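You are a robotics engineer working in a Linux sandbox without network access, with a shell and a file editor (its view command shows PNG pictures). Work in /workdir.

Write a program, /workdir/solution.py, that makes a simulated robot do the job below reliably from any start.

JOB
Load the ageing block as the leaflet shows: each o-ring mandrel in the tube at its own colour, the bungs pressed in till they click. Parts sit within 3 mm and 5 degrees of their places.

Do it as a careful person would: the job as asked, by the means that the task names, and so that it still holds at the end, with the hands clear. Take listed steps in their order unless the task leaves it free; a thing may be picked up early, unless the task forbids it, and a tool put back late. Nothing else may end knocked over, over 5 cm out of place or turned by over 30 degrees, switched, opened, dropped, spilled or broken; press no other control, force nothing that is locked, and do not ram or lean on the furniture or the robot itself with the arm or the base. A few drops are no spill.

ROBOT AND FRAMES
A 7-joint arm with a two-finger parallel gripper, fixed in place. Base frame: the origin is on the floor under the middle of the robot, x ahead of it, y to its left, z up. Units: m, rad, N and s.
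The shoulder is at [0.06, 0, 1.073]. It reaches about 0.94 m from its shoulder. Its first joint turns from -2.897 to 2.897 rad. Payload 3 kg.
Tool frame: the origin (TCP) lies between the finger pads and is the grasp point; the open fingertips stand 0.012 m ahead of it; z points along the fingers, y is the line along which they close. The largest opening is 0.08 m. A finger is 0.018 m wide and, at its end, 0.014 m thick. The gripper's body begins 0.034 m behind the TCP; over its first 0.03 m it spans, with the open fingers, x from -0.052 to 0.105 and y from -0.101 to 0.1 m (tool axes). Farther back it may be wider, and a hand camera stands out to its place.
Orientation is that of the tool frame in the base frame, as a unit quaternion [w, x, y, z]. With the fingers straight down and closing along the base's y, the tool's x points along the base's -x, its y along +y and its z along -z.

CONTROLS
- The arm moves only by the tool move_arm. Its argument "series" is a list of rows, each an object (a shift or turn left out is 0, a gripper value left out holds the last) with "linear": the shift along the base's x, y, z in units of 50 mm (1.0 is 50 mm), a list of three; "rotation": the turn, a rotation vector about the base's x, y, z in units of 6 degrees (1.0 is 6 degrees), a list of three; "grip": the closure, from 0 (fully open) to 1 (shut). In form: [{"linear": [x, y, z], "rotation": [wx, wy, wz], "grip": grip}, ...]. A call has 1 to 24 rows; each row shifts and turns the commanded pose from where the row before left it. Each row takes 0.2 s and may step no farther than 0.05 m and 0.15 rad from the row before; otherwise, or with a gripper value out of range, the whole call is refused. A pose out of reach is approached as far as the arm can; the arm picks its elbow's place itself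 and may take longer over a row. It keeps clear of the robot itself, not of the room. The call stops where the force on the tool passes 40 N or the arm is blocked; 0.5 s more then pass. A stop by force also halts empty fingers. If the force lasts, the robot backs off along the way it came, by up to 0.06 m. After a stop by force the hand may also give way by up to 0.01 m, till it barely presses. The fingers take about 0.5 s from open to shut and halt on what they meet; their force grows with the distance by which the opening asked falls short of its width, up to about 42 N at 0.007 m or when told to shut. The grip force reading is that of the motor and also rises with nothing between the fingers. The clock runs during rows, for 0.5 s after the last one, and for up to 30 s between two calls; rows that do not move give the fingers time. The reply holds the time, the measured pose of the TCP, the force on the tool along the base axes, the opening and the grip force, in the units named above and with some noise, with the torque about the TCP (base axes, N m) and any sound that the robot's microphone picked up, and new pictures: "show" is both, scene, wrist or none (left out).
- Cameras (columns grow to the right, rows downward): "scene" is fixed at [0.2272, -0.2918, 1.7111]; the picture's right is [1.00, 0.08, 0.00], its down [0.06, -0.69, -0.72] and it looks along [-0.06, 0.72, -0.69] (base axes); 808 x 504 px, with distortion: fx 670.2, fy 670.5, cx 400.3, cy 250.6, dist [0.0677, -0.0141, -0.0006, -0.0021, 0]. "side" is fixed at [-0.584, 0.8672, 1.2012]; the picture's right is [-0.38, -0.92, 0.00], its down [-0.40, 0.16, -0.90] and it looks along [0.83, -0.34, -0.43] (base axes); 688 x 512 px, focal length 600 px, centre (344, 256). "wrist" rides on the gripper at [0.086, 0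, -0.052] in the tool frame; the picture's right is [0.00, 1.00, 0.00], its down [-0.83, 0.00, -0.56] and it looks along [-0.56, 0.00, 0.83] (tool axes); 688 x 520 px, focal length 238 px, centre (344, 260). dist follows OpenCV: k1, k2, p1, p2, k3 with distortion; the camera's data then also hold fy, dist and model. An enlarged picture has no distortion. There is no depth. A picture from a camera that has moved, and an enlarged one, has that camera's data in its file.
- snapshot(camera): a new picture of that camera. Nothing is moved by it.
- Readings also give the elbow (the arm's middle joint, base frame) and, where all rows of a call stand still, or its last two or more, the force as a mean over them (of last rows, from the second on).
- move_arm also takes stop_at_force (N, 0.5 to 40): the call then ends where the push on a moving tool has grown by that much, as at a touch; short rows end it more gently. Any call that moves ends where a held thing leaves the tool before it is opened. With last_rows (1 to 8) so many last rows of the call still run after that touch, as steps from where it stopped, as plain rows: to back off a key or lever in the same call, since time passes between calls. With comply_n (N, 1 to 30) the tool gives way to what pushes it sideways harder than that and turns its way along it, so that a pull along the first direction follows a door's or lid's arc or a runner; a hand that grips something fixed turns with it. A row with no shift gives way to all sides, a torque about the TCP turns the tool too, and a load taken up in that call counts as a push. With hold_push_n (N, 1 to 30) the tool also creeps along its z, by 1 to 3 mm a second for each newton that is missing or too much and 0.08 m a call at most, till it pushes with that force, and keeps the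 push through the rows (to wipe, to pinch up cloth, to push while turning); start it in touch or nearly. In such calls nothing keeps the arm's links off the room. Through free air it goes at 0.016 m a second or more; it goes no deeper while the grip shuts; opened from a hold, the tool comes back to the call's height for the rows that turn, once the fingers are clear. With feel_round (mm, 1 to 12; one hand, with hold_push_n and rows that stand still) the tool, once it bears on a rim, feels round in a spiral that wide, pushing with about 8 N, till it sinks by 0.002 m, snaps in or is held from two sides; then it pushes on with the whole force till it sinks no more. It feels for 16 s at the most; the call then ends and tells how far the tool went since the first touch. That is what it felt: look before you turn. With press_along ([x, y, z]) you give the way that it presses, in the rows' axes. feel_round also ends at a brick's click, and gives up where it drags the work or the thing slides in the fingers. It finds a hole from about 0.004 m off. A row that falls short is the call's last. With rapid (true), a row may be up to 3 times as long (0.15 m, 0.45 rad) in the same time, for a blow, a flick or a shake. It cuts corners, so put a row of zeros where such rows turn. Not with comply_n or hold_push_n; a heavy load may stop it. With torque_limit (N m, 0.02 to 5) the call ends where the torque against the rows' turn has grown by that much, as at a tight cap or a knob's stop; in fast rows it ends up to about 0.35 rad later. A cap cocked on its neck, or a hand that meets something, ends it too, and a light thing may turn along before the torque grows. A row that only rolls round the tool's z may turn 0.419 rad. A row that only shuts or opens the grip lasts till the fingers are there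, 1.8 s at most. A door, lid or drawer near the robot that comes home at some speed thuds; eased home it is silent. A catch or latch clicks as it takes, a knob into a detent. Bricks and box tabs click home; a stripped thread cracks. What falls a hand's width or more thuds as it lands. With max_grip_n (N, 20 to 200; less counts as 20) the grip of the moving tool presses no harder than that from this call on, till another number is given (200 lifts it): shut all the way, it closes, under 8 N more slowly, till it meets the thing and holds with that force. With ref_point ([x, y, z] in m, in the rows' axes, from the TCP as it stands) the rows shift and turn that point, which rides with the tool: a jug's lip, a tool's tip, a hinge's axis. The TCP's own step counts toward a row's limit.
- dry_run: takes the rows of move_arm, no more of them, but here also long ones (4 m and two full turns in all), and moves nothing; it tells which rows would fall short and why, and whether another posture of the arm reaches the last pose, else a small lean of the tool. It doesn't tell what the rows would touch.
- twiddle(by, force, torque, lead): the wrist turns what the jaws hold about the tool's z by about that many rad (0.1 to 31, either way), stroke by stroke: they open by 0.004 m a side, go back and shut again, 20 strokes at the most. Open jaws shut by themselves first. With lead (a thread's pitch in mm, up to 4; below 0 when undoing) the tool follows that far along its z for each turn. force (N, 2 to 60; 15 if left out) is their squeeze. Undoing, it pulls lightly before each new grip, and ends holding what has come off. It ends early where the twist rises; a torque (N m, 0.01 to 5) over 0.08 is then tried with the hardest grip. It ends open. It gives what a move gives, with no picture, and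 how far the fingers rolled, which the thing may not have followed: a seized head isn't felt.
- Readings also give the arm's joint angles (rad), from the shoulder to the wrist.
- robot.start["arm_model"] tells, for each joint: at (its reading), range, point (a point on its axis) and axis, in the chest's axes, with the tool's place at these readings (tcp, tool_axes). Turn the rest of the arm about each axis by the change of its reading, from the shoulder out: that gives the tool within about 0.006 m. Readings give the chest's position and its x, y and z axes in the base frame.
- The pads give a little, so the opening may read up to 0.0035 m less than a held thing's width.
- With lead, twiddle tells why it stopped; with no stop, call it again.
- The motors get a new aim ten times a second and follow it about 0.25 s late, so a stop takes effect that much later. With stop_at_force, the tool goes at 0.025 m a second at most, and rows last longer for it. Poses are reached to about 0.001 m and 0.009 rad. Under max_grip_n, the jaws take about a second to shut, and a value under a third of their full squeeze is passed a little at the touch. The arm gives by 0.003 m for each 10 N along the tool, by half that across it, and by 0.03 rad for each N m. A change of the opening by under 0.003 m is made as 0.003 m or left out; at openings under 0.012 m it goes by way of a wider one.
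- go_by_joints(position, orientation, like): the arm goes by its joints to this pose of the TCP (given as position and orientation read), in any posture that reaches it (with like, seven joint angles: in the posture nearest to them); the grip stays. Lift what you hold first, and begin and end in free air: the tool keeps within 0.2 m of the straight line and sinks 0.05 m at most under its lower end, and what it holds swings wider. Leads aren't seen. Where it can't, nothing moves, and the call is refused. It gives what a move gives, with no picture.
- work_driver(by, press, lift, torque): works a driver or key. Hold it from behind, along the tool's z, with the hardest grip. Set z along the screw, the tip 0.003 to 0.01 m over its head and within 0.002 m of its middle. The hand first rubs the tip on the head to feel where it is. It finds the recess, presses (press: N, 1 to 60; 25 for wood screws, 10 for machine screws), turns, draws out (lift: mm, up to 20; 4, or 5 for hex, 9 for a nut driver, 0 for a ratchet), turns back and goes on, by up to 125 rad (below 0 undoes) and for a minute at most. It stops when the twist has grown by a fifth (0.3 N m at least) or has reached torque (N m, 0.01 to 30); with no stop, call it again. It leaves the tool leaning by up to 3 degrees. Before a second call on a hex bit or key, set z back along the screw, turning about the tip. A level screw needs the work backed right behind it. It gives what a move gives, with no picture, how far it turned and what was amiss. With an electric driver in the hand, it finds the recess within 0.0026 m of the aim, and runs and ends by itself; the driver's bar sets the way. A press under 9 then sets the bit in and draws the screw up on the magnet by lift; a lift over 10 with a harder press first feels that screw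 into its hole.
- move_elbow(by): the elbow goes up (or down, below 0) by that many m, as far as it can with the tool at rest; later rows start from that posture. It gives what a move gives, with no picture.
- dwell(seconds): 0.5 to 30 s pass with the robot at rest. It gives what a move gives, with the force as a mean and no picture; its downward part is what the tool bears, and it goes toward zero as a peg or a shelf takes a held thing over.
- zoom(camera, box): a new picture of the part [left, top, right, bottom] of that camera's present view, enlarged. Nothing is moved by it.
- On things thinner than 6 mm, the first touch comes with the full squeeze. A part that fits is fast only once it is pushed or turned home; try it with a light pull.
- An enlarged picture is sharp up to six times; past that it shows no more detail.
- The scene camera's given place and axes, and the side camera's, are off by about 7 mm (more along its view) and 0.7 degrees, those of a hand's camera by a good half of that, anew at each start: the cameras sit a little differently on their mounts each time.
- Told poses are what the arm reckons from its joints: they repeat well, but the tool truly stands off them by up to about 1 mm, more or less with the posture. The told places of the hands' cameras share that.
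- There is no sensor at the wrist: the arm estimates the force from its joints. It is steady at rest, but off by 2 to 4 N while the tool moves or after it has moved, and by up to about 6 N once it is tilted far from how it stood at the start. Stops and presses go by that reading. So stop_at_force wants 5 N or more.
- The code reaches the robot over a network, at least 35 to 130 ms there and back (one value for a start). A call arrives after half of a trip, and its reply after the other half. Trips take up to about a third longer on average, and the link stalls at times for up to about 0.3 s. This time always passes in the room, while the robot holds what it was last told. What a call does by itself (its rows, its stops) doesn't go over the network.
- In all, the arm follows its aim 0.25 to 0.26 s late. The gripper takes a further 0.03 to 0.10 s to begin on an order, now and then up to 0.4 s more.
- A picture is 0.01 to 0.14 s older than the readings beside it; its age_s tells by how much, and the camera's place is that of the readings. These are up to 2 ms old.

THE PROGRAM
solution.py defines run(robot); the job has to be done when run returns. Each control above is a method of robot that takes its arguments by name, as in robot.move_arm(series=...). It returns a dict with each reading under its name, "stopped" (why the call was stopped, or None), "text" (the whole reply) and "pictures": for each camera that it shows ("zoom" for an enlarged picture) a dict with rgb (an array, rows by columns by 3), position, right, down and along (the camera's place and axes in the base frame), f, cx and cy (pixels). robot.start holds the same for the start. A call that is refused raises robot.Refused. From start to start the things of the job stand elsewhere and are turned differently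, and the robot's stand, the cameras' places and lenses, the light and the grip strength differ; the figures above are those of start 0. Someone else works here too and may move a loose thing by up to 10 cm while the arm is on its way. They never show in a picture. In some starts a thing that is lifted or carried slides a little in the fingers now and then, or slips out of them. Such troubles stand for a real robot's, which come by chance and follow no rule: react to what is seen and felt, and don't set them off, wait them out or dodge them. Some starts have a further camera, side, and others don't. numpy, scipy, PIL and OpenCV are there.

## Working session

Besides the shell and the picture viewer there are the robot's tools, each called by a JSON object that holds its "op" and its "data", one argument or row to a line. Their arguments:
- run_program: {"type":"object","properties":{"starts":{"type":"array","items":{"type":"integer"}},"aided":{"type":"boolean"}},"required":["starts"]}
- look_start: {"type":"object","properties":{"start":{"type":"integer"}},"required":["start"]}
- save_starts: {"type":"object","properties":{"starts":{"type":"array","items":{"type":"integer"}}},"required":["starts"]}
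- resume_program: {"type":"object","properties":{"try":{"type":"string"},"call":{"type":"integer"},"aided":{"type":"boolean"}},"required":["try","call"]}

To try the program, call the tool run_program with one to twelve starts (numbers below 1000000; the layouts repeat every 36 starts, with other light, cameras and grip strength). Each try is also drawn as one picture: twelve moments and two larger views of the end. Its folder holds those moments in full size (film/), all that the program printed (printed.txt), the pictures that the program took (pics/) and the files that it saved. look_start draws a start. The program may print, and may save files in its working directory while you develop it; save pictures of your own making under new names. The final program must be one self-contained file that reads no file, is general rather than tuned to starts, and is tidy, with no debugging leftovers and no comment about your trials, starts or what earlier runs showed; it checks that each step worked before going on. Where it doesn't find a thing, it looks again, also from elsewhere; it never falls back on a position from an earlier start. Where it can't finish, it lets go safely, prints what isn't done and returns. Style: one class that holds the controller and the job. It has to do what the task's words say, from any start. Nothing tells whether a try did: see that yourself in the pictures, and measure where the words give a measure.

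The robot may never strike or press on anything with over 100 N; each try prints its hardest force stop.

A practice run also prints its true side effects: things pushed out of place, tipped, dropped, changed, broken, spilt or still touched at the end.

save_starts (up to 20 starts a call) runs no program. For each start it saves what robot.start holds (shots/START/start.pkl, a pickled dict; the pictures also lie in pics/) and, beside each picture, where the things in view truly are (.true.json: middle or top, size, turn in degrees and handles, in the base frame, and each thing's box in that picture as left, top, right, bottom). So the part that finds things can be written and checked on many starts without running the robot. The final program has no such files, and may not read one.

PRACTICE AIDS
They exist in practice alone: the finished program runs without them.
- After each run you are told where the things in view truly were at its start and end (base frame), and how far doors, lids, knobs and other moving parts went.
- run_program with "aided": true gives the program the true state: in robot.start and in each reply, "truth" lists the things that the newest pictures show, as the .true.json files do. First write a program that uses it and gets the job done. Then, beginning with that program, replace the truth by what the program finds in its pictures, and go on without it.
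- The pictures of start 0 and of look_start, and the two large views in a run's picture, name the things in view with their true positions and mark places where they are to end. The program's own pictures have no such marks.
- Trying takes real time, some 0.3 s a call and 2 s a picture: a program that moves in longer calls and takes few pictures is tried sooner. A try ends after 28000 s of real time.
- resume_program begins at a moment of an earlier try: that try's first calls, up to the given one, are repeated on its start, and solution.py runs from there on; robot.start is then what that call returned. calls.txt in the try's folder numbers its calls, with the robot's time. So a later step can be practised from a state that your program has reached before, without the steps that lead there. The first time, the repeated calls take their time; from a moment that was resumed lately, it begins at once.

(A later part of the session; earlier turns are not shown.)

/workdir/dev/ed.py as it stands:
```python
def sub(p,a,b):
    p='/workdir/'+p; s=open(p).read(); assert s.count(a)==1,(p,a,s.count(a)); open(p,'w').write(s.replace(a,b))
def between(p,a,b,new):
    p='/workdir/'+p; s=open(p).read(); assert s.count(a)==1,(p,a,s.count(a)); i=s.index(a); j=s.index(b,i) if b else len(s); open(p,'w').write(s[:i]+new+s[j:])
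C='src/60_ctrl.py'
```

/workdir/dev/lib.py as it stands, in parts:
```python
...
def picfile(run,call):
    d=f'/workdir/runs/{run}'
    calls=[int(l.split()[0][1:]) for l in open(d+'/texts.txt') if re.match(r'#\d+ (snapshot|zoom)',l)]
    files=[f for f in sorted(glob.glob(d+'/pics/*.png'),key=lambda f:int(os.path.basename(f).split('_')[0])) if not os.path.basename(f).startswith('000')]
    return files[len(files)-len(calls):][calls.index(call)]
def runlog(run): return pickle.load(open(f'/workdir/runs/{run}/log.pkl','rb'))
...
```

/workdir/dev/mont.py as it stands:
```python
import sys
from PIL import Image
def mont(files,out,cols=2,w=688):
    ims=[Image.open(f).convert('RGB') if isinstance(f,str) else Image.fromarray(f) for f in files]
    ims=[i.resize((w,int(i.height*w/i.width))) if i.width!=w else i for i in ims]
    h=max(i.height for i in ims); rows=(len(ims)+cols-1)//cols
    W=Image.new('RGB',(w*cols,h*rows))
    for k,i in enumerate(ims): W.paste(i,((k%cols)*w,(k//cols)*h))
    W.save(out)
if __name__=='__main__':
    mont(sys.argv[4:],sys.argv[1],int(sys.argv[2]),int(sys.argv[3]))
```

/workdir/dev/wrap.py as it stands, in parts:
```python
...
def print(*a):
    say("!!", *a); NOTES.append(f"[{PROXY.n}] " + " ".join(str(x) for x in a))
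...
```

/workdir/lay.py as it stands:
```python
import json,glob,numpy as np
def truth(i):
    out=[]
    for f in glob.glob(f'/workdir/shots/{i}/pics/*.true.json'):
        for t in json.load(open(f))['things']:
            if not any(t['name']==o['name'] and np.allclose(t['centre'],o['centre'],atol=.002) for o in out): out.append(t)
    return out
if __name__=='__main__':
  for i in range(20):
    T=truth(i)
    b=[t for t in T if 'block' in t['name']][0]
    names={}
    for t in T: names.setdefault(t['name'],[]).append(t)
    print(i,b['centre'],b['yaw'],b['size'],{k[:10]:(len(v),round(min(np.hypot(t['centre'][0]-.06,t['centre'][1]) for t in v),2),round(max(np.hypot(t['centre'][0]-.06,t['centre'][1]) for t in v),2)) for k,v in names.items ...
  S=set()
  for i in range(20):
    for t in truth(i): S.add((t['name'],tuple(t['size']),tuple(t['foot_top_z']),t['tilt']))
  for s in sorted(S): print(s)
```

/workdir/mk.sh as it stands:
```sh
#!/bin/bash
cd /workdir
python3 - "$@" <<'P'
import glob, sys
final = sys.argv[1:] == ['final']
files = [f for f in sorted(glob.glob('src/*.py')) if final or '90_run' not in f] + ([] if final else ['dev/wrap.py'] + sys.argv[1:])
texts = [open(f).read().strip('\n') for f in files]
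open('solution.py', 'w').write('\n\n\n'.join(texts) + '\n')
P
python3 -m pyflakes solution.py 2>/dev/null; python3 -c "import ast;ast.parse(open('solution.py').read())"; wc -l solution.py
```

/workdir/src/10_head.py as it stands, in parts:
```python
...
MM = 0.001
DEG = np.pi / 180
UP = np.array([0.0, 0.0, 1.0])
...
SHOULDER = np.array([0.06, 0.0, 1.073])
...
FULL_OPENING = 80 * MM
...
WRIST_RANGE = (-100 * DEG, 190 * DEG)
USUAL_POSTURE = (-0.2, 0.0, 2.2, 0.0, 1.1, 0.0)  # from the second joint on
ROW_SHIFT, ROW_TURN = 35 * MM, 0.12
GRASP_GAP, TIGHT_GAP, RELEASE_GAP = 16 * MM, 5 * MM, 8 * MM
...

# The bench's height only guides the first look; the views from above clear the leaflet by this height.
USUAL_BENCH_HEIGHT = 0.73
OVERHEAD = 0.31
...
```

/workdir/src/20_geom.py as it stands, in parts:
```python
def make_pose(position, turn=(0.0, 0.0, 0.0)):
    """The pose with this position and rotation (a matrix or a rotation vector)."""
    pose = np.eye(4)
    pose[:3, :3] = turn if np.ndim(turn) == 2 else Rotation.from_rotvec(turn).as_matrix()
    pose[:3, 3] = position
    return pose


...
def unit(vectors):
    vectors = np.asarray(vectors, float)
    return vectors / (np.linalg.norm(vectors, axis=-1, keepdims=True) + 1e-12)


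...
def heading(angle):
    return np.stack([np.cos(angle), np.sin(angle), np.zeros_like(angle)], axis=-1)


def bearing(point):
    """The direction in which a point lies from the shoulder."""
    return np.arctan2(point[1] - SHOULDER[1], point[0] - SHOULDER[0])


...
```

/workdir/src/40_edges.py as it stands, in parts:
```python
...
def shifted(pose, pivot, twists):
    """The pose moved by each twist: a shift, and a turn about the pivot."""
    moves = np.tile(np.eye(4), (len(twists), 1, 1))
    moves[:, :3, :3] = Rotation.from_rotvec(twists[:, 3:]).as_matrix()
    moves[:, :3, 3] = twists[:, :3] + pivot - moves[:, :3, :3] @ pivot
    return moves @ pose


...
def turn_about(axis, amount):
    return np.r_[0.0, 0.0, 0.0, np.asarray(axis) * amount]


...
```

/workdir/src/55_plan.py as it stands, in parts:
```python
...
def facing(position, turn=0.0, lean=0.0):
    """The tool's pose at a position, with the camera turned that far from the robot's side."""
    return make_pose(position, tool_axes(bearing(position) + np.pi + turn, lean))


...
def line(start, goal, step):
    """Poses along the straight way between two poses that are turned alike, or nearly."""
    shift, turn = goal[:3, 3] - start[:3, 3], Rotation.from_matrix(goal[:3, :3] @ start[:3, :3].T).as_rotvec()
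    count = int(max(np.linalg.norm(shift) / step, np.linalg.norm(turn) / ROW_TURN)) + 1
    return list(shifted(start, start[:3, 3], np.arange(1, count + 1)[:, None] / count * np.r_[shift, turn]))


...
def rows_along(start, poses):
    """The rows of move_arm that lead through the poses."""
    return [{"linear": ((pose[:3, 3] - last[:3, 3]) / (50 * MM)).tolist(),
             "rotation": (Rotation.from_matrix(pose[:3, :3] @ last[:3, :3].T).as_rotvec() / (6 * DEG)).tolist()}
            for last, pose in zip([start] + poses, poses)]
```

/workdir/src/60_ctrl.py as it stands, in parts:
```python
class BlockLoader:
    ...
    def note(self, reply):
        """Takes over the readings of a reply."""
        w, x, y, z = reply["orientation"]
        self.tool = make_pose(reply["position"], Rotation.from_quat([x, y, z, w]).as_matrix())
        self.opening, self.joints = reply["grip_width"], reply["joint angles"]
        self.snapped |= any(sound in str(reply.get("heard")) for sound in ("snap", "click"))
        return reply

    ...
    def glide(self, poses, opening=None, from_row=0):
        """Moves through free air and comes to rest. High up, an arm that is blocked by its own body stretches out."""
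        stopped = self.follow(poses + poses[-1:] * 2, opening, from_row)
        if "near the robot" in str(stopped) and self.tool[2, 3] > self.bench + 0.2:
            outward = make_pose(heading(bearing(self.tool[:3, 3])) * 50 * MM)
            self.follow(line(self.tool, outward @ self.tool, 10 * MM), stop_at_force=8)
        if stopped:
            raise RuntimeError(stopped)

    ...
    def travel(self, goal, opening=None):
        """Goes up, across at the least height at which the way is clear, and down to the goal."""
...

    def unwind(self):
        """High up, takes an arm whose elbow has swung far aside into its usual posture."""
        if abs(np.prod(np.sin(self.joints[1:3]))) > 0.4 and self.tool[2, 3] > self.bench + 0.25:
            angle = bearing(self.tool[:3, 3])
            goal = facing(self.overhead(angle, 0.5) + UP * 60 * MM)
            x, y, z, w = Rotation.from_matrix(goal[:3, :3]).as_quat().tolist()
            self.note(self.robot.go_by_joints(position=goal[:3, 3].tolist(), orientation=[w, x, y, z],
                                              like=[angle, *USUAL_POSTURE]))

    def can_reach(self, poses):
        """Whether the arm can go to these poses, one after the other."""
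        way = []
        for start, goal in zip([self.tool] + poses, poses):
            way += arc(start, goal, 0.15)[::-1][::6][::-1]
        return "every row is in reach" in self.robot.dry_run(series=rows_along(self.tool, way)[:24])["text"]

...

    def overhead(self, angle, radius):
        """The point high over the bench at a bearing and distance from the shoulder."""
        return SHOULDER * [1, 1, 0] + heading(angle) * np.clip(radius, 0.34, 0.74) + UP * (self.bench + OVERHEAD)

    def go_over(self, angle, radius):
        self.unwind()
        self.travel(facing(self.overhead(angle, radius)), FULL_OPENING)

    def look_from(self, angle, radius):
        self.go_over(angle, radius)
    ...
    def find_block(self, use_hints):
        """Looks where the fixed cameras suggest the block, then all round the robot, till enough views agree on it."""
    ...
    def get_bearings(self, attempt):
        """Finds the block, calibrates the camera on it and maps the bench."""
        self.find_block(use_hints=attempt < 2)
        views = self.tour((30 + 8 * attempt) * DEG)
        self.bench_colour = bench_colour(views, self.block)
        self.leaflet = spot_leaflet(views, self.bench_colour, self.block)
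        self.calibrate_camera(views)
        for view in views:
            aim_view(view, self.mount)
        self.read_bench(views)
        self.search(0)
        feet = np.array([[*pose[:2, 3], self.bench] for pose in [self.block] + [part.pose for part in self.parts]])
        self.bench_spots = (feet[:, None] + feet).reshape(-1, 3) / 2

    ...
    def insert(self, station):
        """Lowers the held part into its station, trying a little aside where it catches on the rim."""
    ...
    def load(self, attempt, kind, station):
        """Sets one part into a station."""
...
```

```bash
cd /workdir && python3 - <<'P'
import pickle,glob,numpy as np,re
np.set_printoptions(precision=2,suppress=True,linewidth=200)
for n in (217,200,0,1,2,14,3,4):
    s=pickle.load(open(f'shots/{n}/start.pkl','rb')); print(n,np.array(s['position']),{k:np.array(p['position']) for k,p in s['pictures'].items() if k!='wrist'},np.array(s['chest position']))
print([k for k in s])
P
ls runs/070_start217/film | head -20
```

```text
217 [-0.15  0.37  1.1 ] {'scene': array([ 0.15, -0.07,  1.54]), 'side': array([-0.67,  0.69,  1.12])} [ 0.   -0.    1.07]
200 [-0.18  0.45  1.02] {'scene': array([ 0.28, -0.02,  1.55]), 'side': array([ 0.65, -0.46,  1.33])} [-0.    0.    1.07]
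0 [-0.09  0.48  1.08] {'scene': array([ 0.23, -0.29,  1.71]), 'side': array([-0.58,  0.87,  1.2 ])} [-0.   -0.    1.07]
1 [-0.08  0.5   1.05] {'scene': array([ 0.28, -0.07,  1.45]), 'side': array([-0.51,  0.89,  1.24])} [-0.   -0.    1.07]
2 [-0.08  0.48  1.09] {'scene': array([0.63, 0.  , 1.55]), 'side': array([-0.51,  0.64,  1.18])} [ 0.   -0.    1.07]
14 [-0.14  0.45  1.06] {'scene': array([ 0.5 , -0.08,  1.46]), 'side': array([-0.96,  0.4 ,  1.24])} [0.   0.   1.07]
3 [0.52 0.01 0.99] {'scene': array([0.07, 0.85, 1.38]), 'side': array([ 0.02, -0.44,  1.22])} [-0.   -0.    1.07]
4 [ 0.26 -0.3   1.01] {'scene': array([ 0.88, -0.1 ,  1.41]), 'side': array([-0.46, -0.05,  1.11])} [-0.    0.    1.07]
['stopped', 'text', 't', 'position', 'orientation', 'force', 'moment', 'grip_width', 'finger_force', 'joint angles', 'elbow', 'chest position', 'chest axes', 'pictures', 'arm_model']
00_0s.png
01_0s.png
02_0s.png
03_6s.png
04_6s.png
05_6s.png
06_6s.png
07_6s.png
08_6s.png
09_8s.png
10_8s.png
11_8s.png
```

View /workdir/runs/070_start217/film.png

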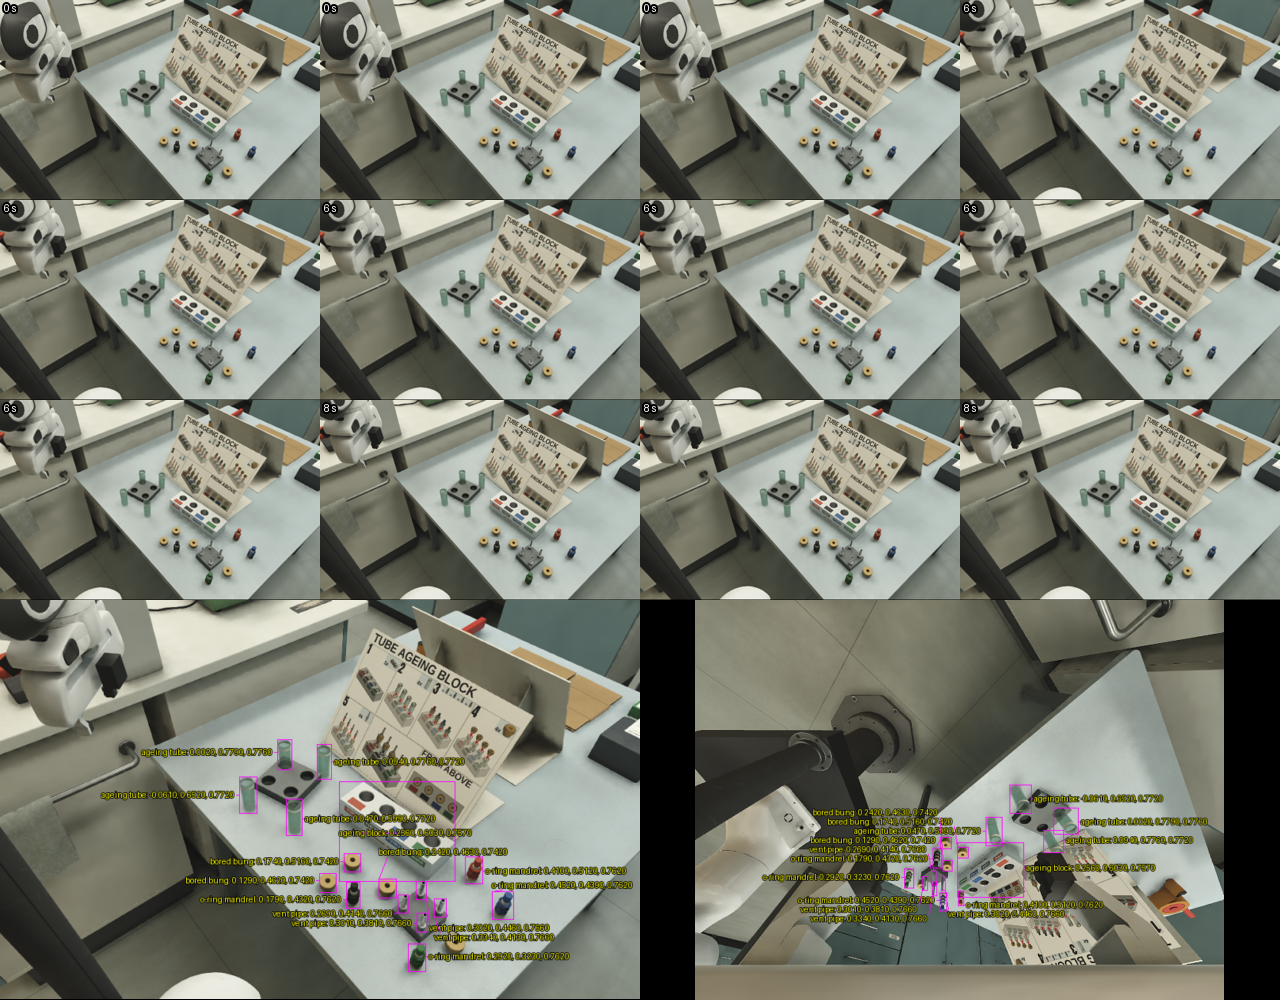

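```bash
cd /workdir && python3 - <<'P'
import sys; sys.path.insert(0,'dev')
from mont import mont
mont(['shots/217/pics/000_wrist.png','shots/217/pics/000_scene.png','shots/200/pics/000_wrist.png','shots/200/pics/000_side.png','shots/0/pics/000_wrist.png','shots/14/pics/000_wrist.png'],'/tmp/m.png',3,600)
P
```

```text
(no output)
```

View /tmp/m.png

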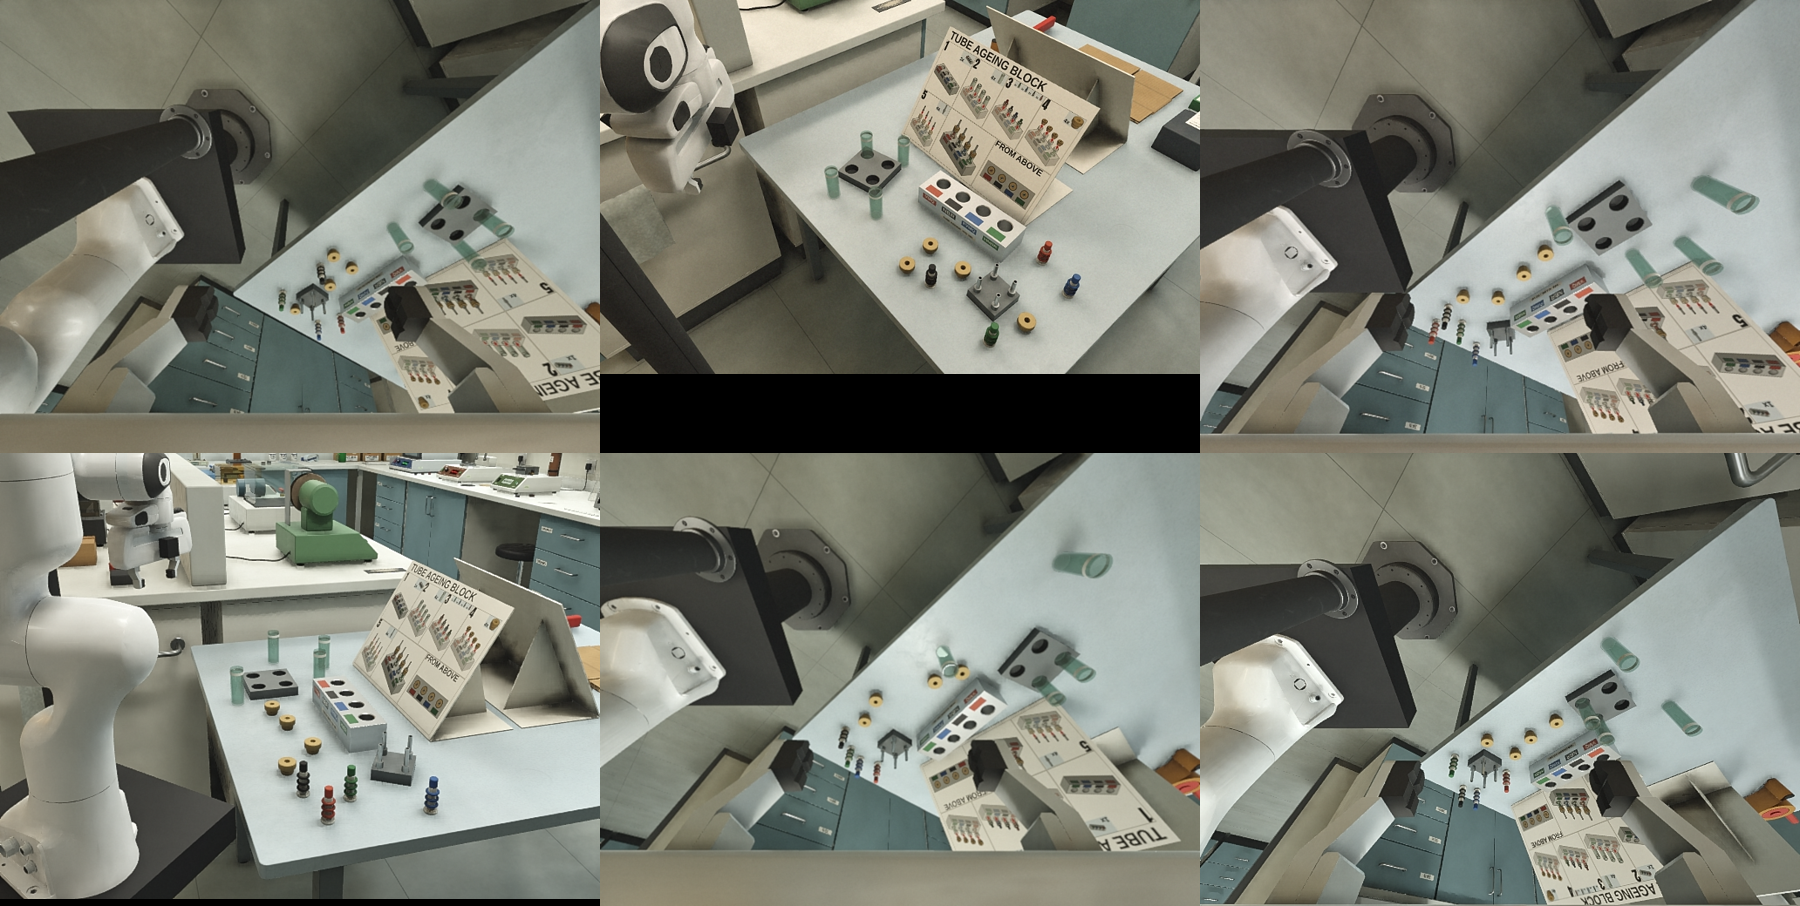

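```bash
cd /workdir && python3 - <<'P'
import pickle,numpy as np
np.set_printoptions(precision=3,suppress=True,linewidth=200)
def ray(p,u): 
    return np.array(p['position']),np.array(p['along'])+np.array(p['right'])*(u[0]-p['cx'])/p['f']+np.array(p['down'])*(u[1]-p['cy'])/p['f']
k=688/600
for n,u,e in ((217,(186,130),[(0,178),(0,262)]),(200,(122,158),[(0,178),(0,240)]),(0,(105,97),[(0,75),(0,128)]),(14,(130,137),[(0,148),(0,200)])):
    s=pickle.load(open(f'shots/{n}/start.pkl','rb')); p=s['pictures']['wrist']
    o,d=ray(p,np.array(u)*k); foot=o+d*(0.745-o[2])/d[2]
    out=[]
    for v in e:
        o,d=ray(p,np.array(v)*k); t=(foot-o)[:2]@d[:2]/(d[:2]@d[:2]); q=o+t*d; out.append((round(float(np.cross(d[:2]/np.linalg.norm(d[:2]),(foot-o)[:2])),3),round(q[2],2)))
    print(n,foot,out,'elbow',s['elbow'],'tcp',s['position'])
P
```

```text
217 [-0.173  0.17   0.745] [(0.013, np.float64(1.01)), (-0.031, np.float64(1.05))] elbow [-0.096, -0.0999, 1.3421] tcp [-0.1528, 0.3749, 1.0975]
200 [-0.175  0.17   0.745] [(0.022, np.float64(0.89)), (-0.023, np.float64(0.93))] elbow [0.0278, 0.056, 1.3929] tcp [-0.1824, 0.4495, 1.0243]
0 [-0.163  0.17   0.745] [(0.024, np.float64(0.87)), (-0.021, np.float64(0.9))] elbow [-0.0199, 0.015, 1.3891] tcp [-0.0899, 0.4767, 1.0788]
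14 [-0.161  0.173  0.745] [(0.022, np.float64(0.91)), (-0.017, np.float64(0.94))] elbow [0.0239, 0.0261, 1.3969] tcp [-0.1446, 0.4526, 1.0596]<stdin>:11: DeprecationWarning: Arrays of 2-dimensional vectors are deprecated. Use arrays of 3-dimensional vectors instead. (deprecated in NumPy 2.0)
```

```bash
cd /workdir && cat > dev/x_wound.py <<'P'
def EXPERIMENT(job):
    np.set_printoptions(precision=2, suppress=True)
    def show(tag, r=None): print(tag, np.array(job.joints), job.tool[:3, 3].round(2).tolist(), "" if r is None else [r["elbow"]] + [f"{v}"[:60] for k, v in r.items() if "reach" in k or (k == "stopped" and v)])
    def joints(goal, a):
        x, y, z, w = Rotation.from_matrix(goal[:3, :3]).as_quat().tolist()
        try: show("joints", job.note(job.robot.go_by_joints(position=goal[:3, 3].tolist(), orientation=[w, x, y, z], like=[a, *USUAL_POSTURE]))); return True
        except job.robot.Refused as e: print("refused")
    def move(poses, tag):
        show(tag, job.note(job.robot.move_arm(series=rows_along(job.tool, poses + poses[-1:] * 2))))
    angle = bearing(job.tool[:3, 3])
    for k in range(3):
        swing = [shifted(job.tool, SHOULDER, turn_about(UP, -a * DEG)[None])[0] for a in np.arange(3, 16, 3)]
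        move(swing, "swing")
        show("elbow", job.note(job.robot.move_elbow(by=0.1)))
    a = bearing(job.tool[:3, 3])
    joints(facing(job.overhead(a, 0.5) + UP * 60 * MM), a)
P
./mk.sh dev/x_wound.py
```

```text
2145 solution.py
```

{"op": "run_program", "data": {
  "starts": [217]
}}

```text
start 217: the program ran to its end; ended at 8 s after 7 calls; force stops 0; side effects: none; picture: runs/071_start217/film.png
truly, at the start (base frame, m): ageing block middle [0.256, 0.603, 0.757], turned -40.0 degrees; ageing tube middle [-0.061, 0.652, 0.772], turned 7.0 degrees; ageing tube middle [0.047, 0.599, 0.772], turned 59.0 degrees; ageing tube middle [0.002, 0.779, 0.776], turned 61.0 degrees; ageing tube middle [0.094, 0.776, 0.772], turned 129.0 degrees; o-ring mandrel middle [0.41, 0.512, 0.762], turned 118.0 degrees; o-ring mandrel middle [0.179, 0.432, 0.762], turned -51.0 degrees; o-ring mandrel middle [0.452, 0.439, 0.762], turned -21.0 degrees; o-ring mandrel middle [0.292, 0.323, 0.762], turned 9.0 degrees; vent pipe middle [0.269, 0.414, 0.766], turned 44.0 degrees; vent pipe middle [0.301, 0.381, 0.766], turned 44.0 degrees; vent pipe middle [0.302, 0.446, 0.766], turned 44.0 degrees; vent pipe middle [0.334, 0.413, 0.766], turned 44.0 degrees; bored bung middle [0.174, 0.516, 0.742], turned 101.0 degrees; bored bung middle [0.129, 0.462, 0.742], turned 102.0 degrees; bored bung middle [0.242, 0.463, 0.742], turned -164.0 degrees
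truly, at the end (base frame, m): ageing block middle [0.256, 0.603, 0.757], turned -40.0 degrees; ageing tube middle [-0.061, 0.652, 0.772], turned 7.0 degrees; ageing tube middle [0.047, 0.599, 0.772], turned 59.0 degrees; ageing tube middle [0.002, 0.779, 0.776], turned 61.0 degrees; ageing tube middle [0.094, 0.776, 0.772], turned 129.0 degrees; o-ring mandrel middle [0.41, 0.512, 0.762], turned 118.0 degrees; o-ring mandrel middle [0.179, 0.432, 0.762], turned -51.0 degrees; o-ring mandrel middle [0.452, 0.439, 0.762], turned -21.0 degrees; o-ring mandrel middle [0.292, 0.323, 0.762], turned 9.0 degrees; vent pipe middle [0.269, 0.414, 0.766], turned 44.0 degrees; vent pipe middle [0.301, 0.381, 0.766], turned 44.0 degrees; vent pipe middle [0.302, 0.446, 0.766], turned 44.0 degrees; vent pipe middle [0.334, 0.413, 0.766], turned 44.0 degrees; bored bung middle [0.174, 0.516, 0.742], turned 101.0 degrees; bored bung middle [0.129, 0.462, 0.742], turned 102.0 degrees; bored bung middle [0.242, 0.463, 0.742], turned -164.0 degrees
[1] swing [ 0.26 -1.42  1.04  2.28  1.1   1.86  1.19] [-0.08, 0.41, 1.1] [[-0.254, -0.0089, 1.1611], "row 4 (row 4: the arm would meet the robot's body; short by "]
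[2] elbow [ 0.26 -1.42  1.04  2.28  1.1   1.85  1.19] [-0.08, 0.41, 1.1] [[-0.254, -0.0089, 1.1611], 'row 1']
[3] swing [-0.03 -1.7   0.95  2.26  1.25  2.12  1.1 ] [-0.03, 0.42, 1.1] [[-0.2571, 0.0769, 1.081], "row 3 (row 3: the arm would meet the robot's body; short by "]
[4] elbow [-0.03 -1.7   0.95  2.26  1.25  2.12  1.09] [-0.03, 0.42, 1.1] [[-0.2571, 0.0769, 1.081], 'row 1']
[5] swing [-0.03 -1.7   0.95  2.26  1.25  2.12  1.09] [-0.03, 0.42, 1.1] [[-0.2571, 0.0769, 1.081], "row 1 (row 1: the arm would meet the robot's body; short by "]
[6] elbow [-0.03 -1.7   0.95  2.26  1.25  2.12  1.09] [-0.03, 0.42, 1.1] [[-0.2571, 0.0769, 1.081], 'row 1']
[6] refused
loaded 0 clicked 0 calls 6 real 5
```

```bash
cd /workdir && cat > dev/fk.py <<'P'
import pickle,numpy as np
from scipy.spatial.transform import Rotation as R
np.set_printoptions(precision=3,suppress=True,linewidth=200)
M=pickle.load(open('/workdir/shots/19/start.pkl','rb'))['arm_model']
def fk(q):
    T=np.eye(4); pts=[]; axes=[]
    for a,p,ax,qq in zip(M['at'],M['point'],M['axis'],q):
        p=np.array(p); pts.append(T[:3,:3]@p+T[:3,3]+[0,0,1.073]); axes.append(T[:3,:3]@ax)
        r=R.from_rotvec(np.array(ax)*(qq-a)).as_matrix(); S=np.eye(4); S[:3,:3]=r; S[:3,3]=p-r@p; T=T@S
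    return np.array(pts),np.array(axes),T[:3,:3]@M['tcp']+T[:3,3]+[0,0,1.073]
if __name__=='__main__':
  for n,q in dict(P0=[0.95,-0.72,0.96,2.36,0.59,1.3,1.59],P1=[0.26,-1.42,1.04,2.28,1.1,1.86,1.19],P2=[-0.03,-1.7,0.95,2.26,1.25,2.12,1.1],P3=[-0.127,-1.4,1.133,2.03,1.208,1.878,0.321],Pa=[0.56,-0.93,1.19,2.18,0.84,1.47,1.44],P4=[0.21,-0.94,1.42,1.83,0.93,1.54,1.49],s200=[1.96,-0.06,0.11,2.26,0.01,0.94,2.06],s0=[0.824,-0.278,0.99,2.211,0.26,1.1,1.676],s14=[1.51,-0.15,0.47,2.26,0.08,1.02,1.93]).items():
    p,a,t=fk(q); w=p[4]; e=w-a[4]*0.384
    s=np.linspace(0,1,101)[:,None]; L=e+s*(w-e); d=np.linalg.norm(L[:,:2]-[-.17,.17],axis=1); i=d.argmin()
    side=np.sign((w-e)[0]*(0.17-e[1])-(w-e)[1]*(-.17-e[0]))
    print(n,'elbow',p[3],'fore0',e,'wrist',w,'tcp',t,'d',round(d[i]*side,3),'z',round(L[i,2],2))
P
python3 dev/fk.py
```

```text
P0 elbow [-0.096 -0.101  1.342] fore0 [-0.142 -0.084  1.408] wrist [-0.15   0.286  1.305] tcp [-0.151  0.374  1.098] d 0.022 z 1.34
P1 elbow [-0.254 -0.01   1.162] fore0 [-0.322  0.02   1.198] wrist [-0.126  0.332  1.306] tcp [-0.081  0.407  1.099] d -0.049 z 1.26
P2 elbow [-0.257  0.077  1.08 ] fore0 [-0.323  0.121  1.102] wrist [-0.096  0.356  1.304] tcp [-0.034  0.42   1.098] d -0.076 z 1.19
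P3 elbow [-0.234  0.113  1.161] fore0 [-0.299  0.155  1.189] wrist [-0.069  0.439  1.304] tcp [-0.013  0.507  1.097] d -0.091 z 1.22
Pa elbow [-0.18  -0.06   1.286] fore0 [-0.24  -0.046  1.341] wrist [-0.187  0.332  1.303] tcp [-0.174  0.42   1.097] d -0.039 z 1.32
P4 elbow [-0.199  0.028  1.269] fore0 [-0.265  0.035  1.319] wrist [-0.232  0.418  1.306] tcp [-0.225  0.505  1.099] d -0.083 z 1.31
s200 elbow [0.028 0.055 1.393] fore0 [0.004 0.097 1.46 ] wrist [-0.143  0.37   1.234] tcp [-0.185  0.448  1.027] d 0.119 z 1.35
s0 elbow [-0.02   0.015  1.389] fore0 [-0.045  0.049  1.46 ] wrist [-0.081  0.389  1.286] tcp [-0.09   0.477  1.079] d 0.112 z 1.39
s14 elbow [0.024 0.028 1.396] fore0 [0.003 0.066 1.466] wrist [-0.113  0.371  1.264] tcp [-0.144  0.453  1.057] d 0.125 z 1.37
```

```bash
cd /workdir && python3 - <<'P'
import pickle,numpy as np
np.set_printoptions(precision=3,suppress=True,linewidth=200)
def ray(p,u): 
    return np.array(p['along'])+np.array(p['right'])*(u[0]-p['cx'])/p['f']+np.array(p['down'])*(u[1]-p['cy'])/p['f']
def plane(p,a,b):
    n=np.cross(ray(p,a),ray(p,b)); n/=np.linalg.norm(n); return n,n@p['position']
def axis_plane(p,e1,e2):
    (n1,_),(n2,_)=plane(p,*e1),plane(p,*e2); n=n1+n2*np.sign(n1@n2); n/=np.linalg.norm(n); return n,n@p['position']
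s=pickle.load(open('shots/217/start.pkl','rb')); w,c=s['pictures']['wrist'],s['pictures']['scene']; print(c['rgb'].shape)
k=688/600; K=c['rgb'].shape[1]/600
A=axis_plane(w,np.array([(170,120),(0,178)])*k,np.array([(190,153),(0,262)])*k)
B=axis_plane(c,np.array([(0,222),(128,374)])*K,np.array([(0,288),(62,374)])*K)
for z in (.75,1,1.2,1.4): print(z,np.linalg.solve([A[0][:2],B[0][:2]],[A[1]-A[0][2]*z,B[1]-B[0][2]*z]))
for u in ((0,255),(95,374)):
    d=ray(c,np.array(u)*K); t=(A[1]-A[0]@c['position'])/(A[0]@d); print(c['position']+t*d)
P
ls runs/071_start217/film; python3 - <<'P'
import sys,glob; sys.path.insert(0,'/workdir/dev')
from mont import mont
import cv2
im=cv2.imread('/workdir/runs/071_start217/film.png'); cv2.imwrite('/tmp/m.png',im[600:])
P
```

```text
(504, 808, 3)
0.75 [-0.155  0.14 ]
1 [-0.154  0.147]
1.2 [-0.154  0.151]
1.4 [-0.154  0.156]
[-0.153  0.149  1.177]
[-0.155  0.144  0.892]
00_0s.png
01_0s.png
02_0s.png
03_5s.png
04_5s.png
05_5s.png
06_5s.png
07_5s.png
08_5s.png
09_8s.png
10_8s.png
11_8s.png
```

View /tmp/m.png

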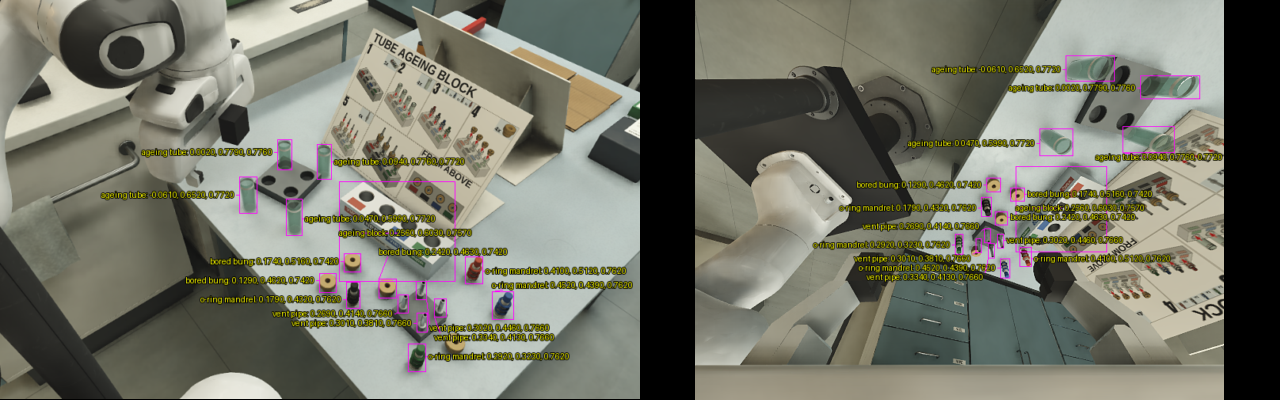

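{"op": "save_starts", "data": {
  "starts": [1009,1045,1081,1117,1153,1189,1225,1261,1297,1333,1008,1044,1010,1046,1022,1058,1028,1064,1100,1136]
}}

```text
shots/1009: start.pkl, pics/000_scene.true.json, pics/000_wrist.true.json, pics/000_side.true.json
shots/1045: start.pkl, pics/000_scene.true.json, pics/000_wrist.true.json, pics/000_side.true.json
shots/1081: start.pkl, pics/000_scene.true.json, pics/000_wrist.true.json, pics/000_side.true.json
shots/1117: start.pkl, pics/000_scene.true.json, pics/000_wrist.true.json, pics/000_side.true.json
shots/1153: start.pkl, pics/000_scene.true.json, pics/000_wrist.true.json, pics/000_side.true.json
shots/1189: start.pkl, pics/000_scene.true.json, pics/000_wrist.true.json, pics/000_side.true.json
shots/1225: start.pkl, pics/000_scene.true.json, pics/000_wrist.true.json, pics/000_side.true.json
shots/1261: start.pkl, pics/000_scene.true.json, pics/000_wrist.true.json, pics/000_side.true.json
shots/1297: start.pkl, pics/000_scene.true.json, pics/000_wrist.true.json, pics/000_side.true.json
shots/1333: start.pkl, pics/000_scene.true.json, pics/000_wrist.true.json, pics/000_side.true.json
shots/1008: start.pkl, pics/000_scene.true.json, pics/000_wrist.true.json, pics/000_side.true.json
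shots/1044: start.pkl, pics/000_scene.true.json, pics/000_wrist.true.json, pics/000_side.true.json
shots/1010: start.pkl, pics/000_scene.true.json, pics/000_wrist.true.json, pics/000_side.true.json
shots/1046: start.pkl, pics/000_scene.true.json, pics/000_wrist.true.json, pics/000_side.true.json
shots/1022: start.pkl, pics/000_scene.true.json, pics/000_wrist.true.json, pics/000_side.true.json
shots/1058: start.pkl, pics/000_scene.true.json, pics/000_wrist.true.json, pics/000_side.true.json
shots/1028: start.pkl, pics/000_scene.true.json, pics/000_wrist.true.json, pics/000_side.true.json
shots/1064: start.pkl, pics/000_scene.true.json, pics/000_wrist.true.json, pics/000_side.true.json
shots/1100: start.pkl, pics/000_scene.true.json, pics/000_wrist.true.json, pics/000_side.true.json
shots/1136: start.pkl, pics/000_scene.true.json, pics/000_wrist.true.json, pics/000_side.true.json
```

```bash
cd /workdir && cat > dev/t69.py <<'P'
from fk import *
import glob,re
def side(q):
    p,a,t=fk(q); w=p[4]; e=w-a[4]*0.384
    s=np.linspace(0,1,101)[:,None]; L=e+s*(w-e); d=np.linalg.norm(L[:,:2]-[-.16,.155],axis=1); i=d.argmin()
    return round(d[i]*np.sign((w-e)[0]*(0.155-e[1])-(w-e)[1]*(-.16-e[0])),3),t
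for f in sorted(glob.glob('/workdir/shots/1???/start.pkl')):
    s=pickle.load(open(f,'rb')); n=int(f.split('/')[-2]); d,t=side(s['joint angles']); print(n,n%36,d,t[:2].round(2),np.round(s['joint angles'],1)[:3])
P
cd dev && python3 t69.py
```

```text
1008 0 0.259 [0.18 0.35] [ 1.2 -0.6  0. ]
1009 1 0.264 [0.42 0.21] [ 0.5 -0.4  0. ]
1010 2 0.244 [0.14 0.43] [ 1.4 -0.3  0. ]
1022 14 0.147 [-0.01  0.45] [ 1.  -0.2  0.7]
1028 20 0.118 [-0.21  0.52] [ 2.2  0.1 -0.1]
1044 0 0.298 [0.42 0.35] [ 0.8 -0.1 -0. ]
1045 1 0.117 [-0.15  0.46] [ 1.3 -0.1  0.7]
1046 2 0.142 [-0.06  0.37] [ 1.6 -0.5  0.3]
1058 14 0.3 [0.45 0.14] [ 0.3 -0.3  0. ]
1064 20 0.088 [-0.07  0.47] [ 0.6 -0.3  1.2]
1081 1 0.208 [0.08 0.47] [ 1.2 -0.2  0.3]
1100 20 0.151 [-0.03  0.48] [ 1.  -0.2  0.7]
1117 1 0.344 [0.5  0.22] [ 0.5 -0.1  0. ]
1136 20 0.127 [-0.08  0.4 ] [ 1.4 -0.4  0.4]
1153 1 0.135 [-0.02  0.38] [ 1.2 -0.4  0.6]
1189 1 0.269 [0.23 0.51] [1.2 0.1 0. ]
1225 1 0.307 [0.47 0.27] [ 0.6 -0.1  0. ]
1261 1 0.117 [-0.04  0.41] [ 1.1 -0.4  0.8]
1297 1 0.118 [-0.16  0.46] [ 1.4 -0.1  0.6]
1333 1 0.253 [0.39 0.19] [ 0.5 -0.5 -0. ]
```

```bash
cd /workdir && cat > dev/x_wound.py <<'P'
def EXPERIMENT(job):
    np.set_printoptions(precision=2, suppress=True)
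    def show(tag, r=None): print(tag, np.array(job.joints), job.tool[:3, 3].round(2).tolist(), "" if r is None else [np.round(r["elbow"], 2).tolist()] + [f"{v}"[:60] for k, v in r.items() if "reach" in k or (k == "stopped" and v)])
    def joints(goal, a):
        x, y, z, w = Rotation.from_matrix(goal[:3, :3]).as_quat().tolist()
        try: show("joints", job.note(job.robot.go_by_joints(position=goal[:3, 3].tolist(), orientation=[w, x, y, z], like=[a, *USUAL_POSTURE]))); return True
        except job.robot.Refused as e: print("refused", e)
    def move(point, tag):
        poses = line(job.tool, make_pose(point, job.tool[:3, :3]), 30 * MM)
        show(tag, job.note(job.robot.move_arm(series=rows_along(job.tool, poses + poses[-1:] * 2))))
    for p in ([-0.36, 0.33, 1.25], [-0.36, 0.05, 1.35], [-0.2, -0.08, 1.4], [0.06, -0.08, 1.4]):
        move(np.array(p), "to")
    for a in (0.0, -0.8, 0.8):
        if joints(facing(job.overhead(a, 0.45) + UP * 0.15), a): break
P
./mk.sh dev/x_wound.py
```

```text
2143 solution.py
```

{"op": "run_program", "data": {
  "starts": [217]
}}

```text
start 217: the program ran to its end; ended at 14 s after 5 calls; force stops 0; side effects: none; picture: runs/073_start217/film.png
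truly, at the start (base frame, m): ageing block middle [0.256, 0.603, 0.757], turned -40.0 degrees; ageing tube middle [-0.061, 0.652, 0.772], turned 7.0 degrees; ageing tube middle [0.047, 0.599, 0.772], turned 59.0 degrees; ageing tube middle [0.002, 0.779, 0.776], turned 61.0 degrees; ageing tube middle [0.094, 0.776, 0.772], turned 129.0 degrees; o-ring mandrel middle [0.41, 0.512, 0.762], turned 118.0 degrees; o-ring mandrel middle [0.179, 0.432, 0.762], turned -51.0 degrees; o-ring mandrel middle [0.452, 0.439, 0.762], turned -21.0 degrees; o-ring mandrel middle [0.292, 0.323, 0.762], turned 9.0 degrees; vent pipe middle [0.269, 0.414, 0.766], turned 44.0 degrees; vent pipe middle [0.301, 0.381, 0.766], turned 44.0 degrees; vent pipe middle [0.302, 0.446, 0.766], turned 44.0 degrees; vent pipe middle [0.334, 0.413, 0.766], turned 44.0 degrees; bored bung middle [0.174, 0.516, 0.742], turned 101.0 degrees; bored bung middle [0.129, 0.462, 0.742], turned 102.0 degrees; bored bung middle [0.242, 0.463, 0.742], turned -164.0 degrees
truly, at the end (base frame, m): ageing block middle [0.256, 0.603, 0.757], turned -40.0 degrees; ageing tube middle [-0.061, 0.652, 0.772], turned 7.0 degrees; ageing tube middle [0.047, 0.599, 0.772], turned 59.0 degrees; ageing tube middle [0.002, 0.779, 0.776], turned 61.0 degrees; ageing tube middle [0.094, 0.776, 0.772], turned 129.0 degrees; o-ring mandrel middle [0.41, 0.512, 0.762], turned 118.0 degrees; o-ring mandrel middle [0.179, 0.432, 0.762], turned -51.0 degrees; o-ring mandrel middle [0.452, 0.439, 0.762], turned -21.0 degrees; o-ring mandrel middle [0.292, 0.323, 0.762], turned 9.0 degrees; vent pipe middle [0.269, 0.414, 0.766], turned 44.0 degrees; vent pipe middle [0.301, 0.381, 0.766], turned 44.0 degrees; vent pipe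 middle [0.302, 0.446, 0.766], turned 44.0 degrees; vent pipe middle [0.334, 0.413, 0.766], turned 44.0 degrees; bored bung middle [0.174, 0.516, 0.742], turned 101.0 degrees; bored bung middle [0.129, 0.462, 0.742], turned 102.0 degrees; bored bung middle [0.242, 0.463, 0.742], turned -164.0 degrees
[1] to [ 0.73 -0.73  1.22  1.65  0.68  1.74  1.98] [-0.36, 0.33, 1.25] [[-0.13, -0.07, 1.33]]
[2] to [ 0.91 -1.23  0.65  1.56  1.04  2.42  2.08] [-0.36, 0.05, 1.35] [[-0.15, -0.19, 1.24]]
[3] to [ 0.97 -1.33  0.23  1.58  0.74  2.8   1.74] [-0.2, -0.08, 1.4] [[-0.12, -0.23, 1.23]]
[4] to [ 1.47 -1.31 -0.01  1.83 -0.02  2.62  1.44] [0.06, -0.08, 1.4] [[0.03, -0.28, 1.23]]
[5] joints [-0.01 -0.35  0.01  2.13  0.    1.36 -0.  ] [0.51, -0.0, 1.19] [[0.03, 0.0, 1.4]]
loaded 0 clicked 0 calls 5 real 8
```

```bash
cd /workdir && grep -c go_by_joints runs/069_start2*/texts.txt | grep -v ":0"; python3 - <<'P'
import sys; sys.path.insert(0,'dev')
from ed import *
between(C,'    def unwind(self):','    def can_reach(self, poses):','''    def clear_mast(self):
        """Takes an arm that is hooked behind its stand's mast round that, over the shoulder and to the front."""
        forearm = unit((self.tool[:3, 3] - self.elbow) * [1, 1, 0])
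        if self.tool[1, 3] > MAST[1] and np.cross(forearm, MAST - self.elbow)[2] < 70 * MM:
            for point in ROUND_THE_MAST:
                self.glide(line(self.tool, make_pose(point, self.tool[:3, :3]), 30 * MM))
            self.note(self.robot.go_by_joints(**IN_FRONT))

''')
sub(C,'''    def overhead(self, angle, radius):
        """The point high over the bench at a bearing and distance from the shoulder."""
        return SHOULDER * [1, 1, 0] + heading(angle) * np.clip(radius, 0.34, 0.74) + UP * (self.bench + OVERHEAD)

    def go_over(self, angle, radius):
        self.unwind()
        self.travel(facing(self.overhead(angle, radius)), FULL_OPENING)
''','''    def go_over(self, angle, radius):
        """Takes the hand high over the bench, to a bearing and distance from the shoulder."""
        position = SHOULDER * [1, 1, 0] + heading(angle) * np.clip(radius, 0.34, 0.74) + UP * (self.bench + OVERHEAD)
        self.travel(facing(position), FULL_OPENING)
''')
sub('src/10_head.py','''USUAL_POSTURE = (-0.2, 0.0, 2.2, 0.0, 1.1, 0.0)  # from the second joint on
''','')
sub('src/10_head.py','''# The bench's height only''','''# The mast on the robot's stand, the hand's way round its back, and a pose with the elbow up to go on from.
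MAST = np.array([-0.16, 0.155, 0.0])
ROUND_THE_MAST = ([-0.36, 0.33, 1.25], [-0.36, 0.05, 1.35], [-0.2, -0.08, 1.4], [0.06, -0.08, 1.4])
IN_FRONT = {"position": [0.51, 0.0, 1.19], "orientation": [0, 0, 1, 0], "like": [0, -0.35, 0, 2.1, 0, 1.35, 0]}

# The bench's height only''')
sub(C,'''        self.opening, self.joints = reply["grip_width"], reply["joint angles"]
''','''        self.opening, self.joints, self.elbow = reply["grip_width"], reply["joint angles"], np.array(reply["elbow"])
''')
sub(C,'''        self.find_block(use_hints=attempt < 2)
''','''        self.clear_mast()
        self.find_block(use_hints=attempt < 2)
''')
sub(C,'''High up, an arm that is blocked by its own body stretches out.''','''High up, an arm that is blocked by the mast stretches out.''') if False else None
P
./mk.sh; cd dev; python3 - <<'P'
from lib import *
for f in sorted(glob.glob('/workdir/shots/*/start.pkl')):
    s=pickle.load(open(f,'rb')); t,e=np.array(s['position']),np.array(s['elbow']); d=np.cross(unit((t-e)*[1,1,0]),MAST-e)[2]
    if t[1]>MAST[1] and d<.13: print(f.split('/')[-2],round(d,3),end='; ')
print(facing(np.array([.51,0,1.19]))[:3,:3])
mont([f'/workdir/shots/{n}/pics/000_wrist.png' for n in (4,13,17,5)],'/tmp/m.png',4,420)
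P
```

```text
2128 solution.py
0 0.118; 1028 0.12; 1045 0.122; 1064 0.11; 1297 0.122; 14 0.124; 200 0.119; 217 0.033; [[-1.  0.  0.]
 [ 0.  1.  0.]
 [ 0.  0. -1.]]
```

View /tmp/m.png

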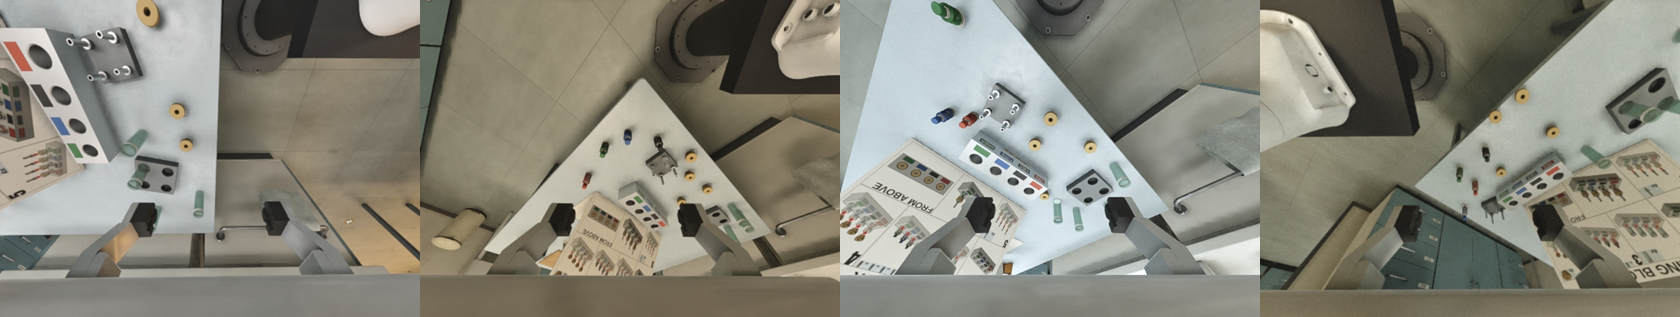

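```bash
cd /workdir && grep -E "^#22[0-4] " runs/069_start225/texts.txt | sed -E 's/\| joint angles=[^|]*//' | cut -c1-300; grep -n -A12 "^mandrel 3" runs/069_start225/detail.txt | cut -c1-160 | head -16; cd dev; python3 - <<'P'
from lib import *
run='069_start225'; log=runlog(run)
calls=[l[1] for l in log if l[0]=='view' and l[1]>224][:12]; print(calls)
fs=[picfile(run,c) for c in (calls[0],calls[6],calls[8])]
mont([f'/workdir/runs/{run}/pics/000_scene.png']+fs,'/tmp/m.png',2,700)
P
```

```text
#220 move_arm {'series': 3} t=345.4 | position=[0.4756, -0.1198, 0.7926] | force=[0.8, -0.7, 1.2] | mean force=[0.85, -0.68, 1.13] | grip_width=0.0298 | finger_force=0.0 
#221 zoom {'camera': 'wrist', 'box': [245, 203, 451, 410]} 2.51 times; it has an f, cx and cy of its own=
#222 move_arm {'series': 1} t=346.5 | position=[0.4756, -0.1198, 0.7925] | force=[0.9, -0.5, 1.3] | mean force=[0.87, -0.63, 1.13] | grip_width=0.013 | finger_force=45.1 
#223 dry_run {'series': 1} every row is in reach=
#224 move_arm {'series': 22} stopped=stopped in row 11: the held thing left the tool; the commanded pose is now the measured one | t=349.1 | position=[0.527, -0.054, 0.9211] | force=[0.9, 0.1, 1.0] | grip_width=0.0 | finger_force=35.4 | heard=thud | stopped in row 11=the held thing left the tool; th
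139:mandrel 3 tilt 0 call 212 t 334.0: at [ 477. -119.  731.] turn -4 lean 0 hold [ 0.  0. 62.] open 30 plan s 0.2
140-   mandrel#215 0.72 dfoot [-0.8 -0.6 -0.1] dtop [-0.8 -0.6 -0.1]
141-   mandrel#221 0.75 dfoot [ 0.6 -0.  -0.1] dtop [ 0.6 -0.  -0.1]
142-   heard thud call 224
143-   STOP 224 stopped in row 11: the held thing left the tool; the commanded pose is now the measured one
144-!! Setback: the mandrel slipped out of the fingers.
145-   heard thud call 225
146-   block#226 0.93 d [ 0.1 -0.1  0. ]
147-   mandrel#227 0.17 dfoot [ 1.7  2.7 -1.9] dtop [ 1.7  2.7 -1.9]
148-   not seated mandrel 3
149-   block#229 0.88 d [ 0.2 -0.4  0. ]
150-   mandrel#230 0.15 dfoot [-2.2 -2.3 -2. ] dtop [-2.2 -2.3 -2. ]
151-   not seated mandrel 3
[226, 227, 229, 230, 233, 234, 236, 238, 240, 242, 244, 246]
```

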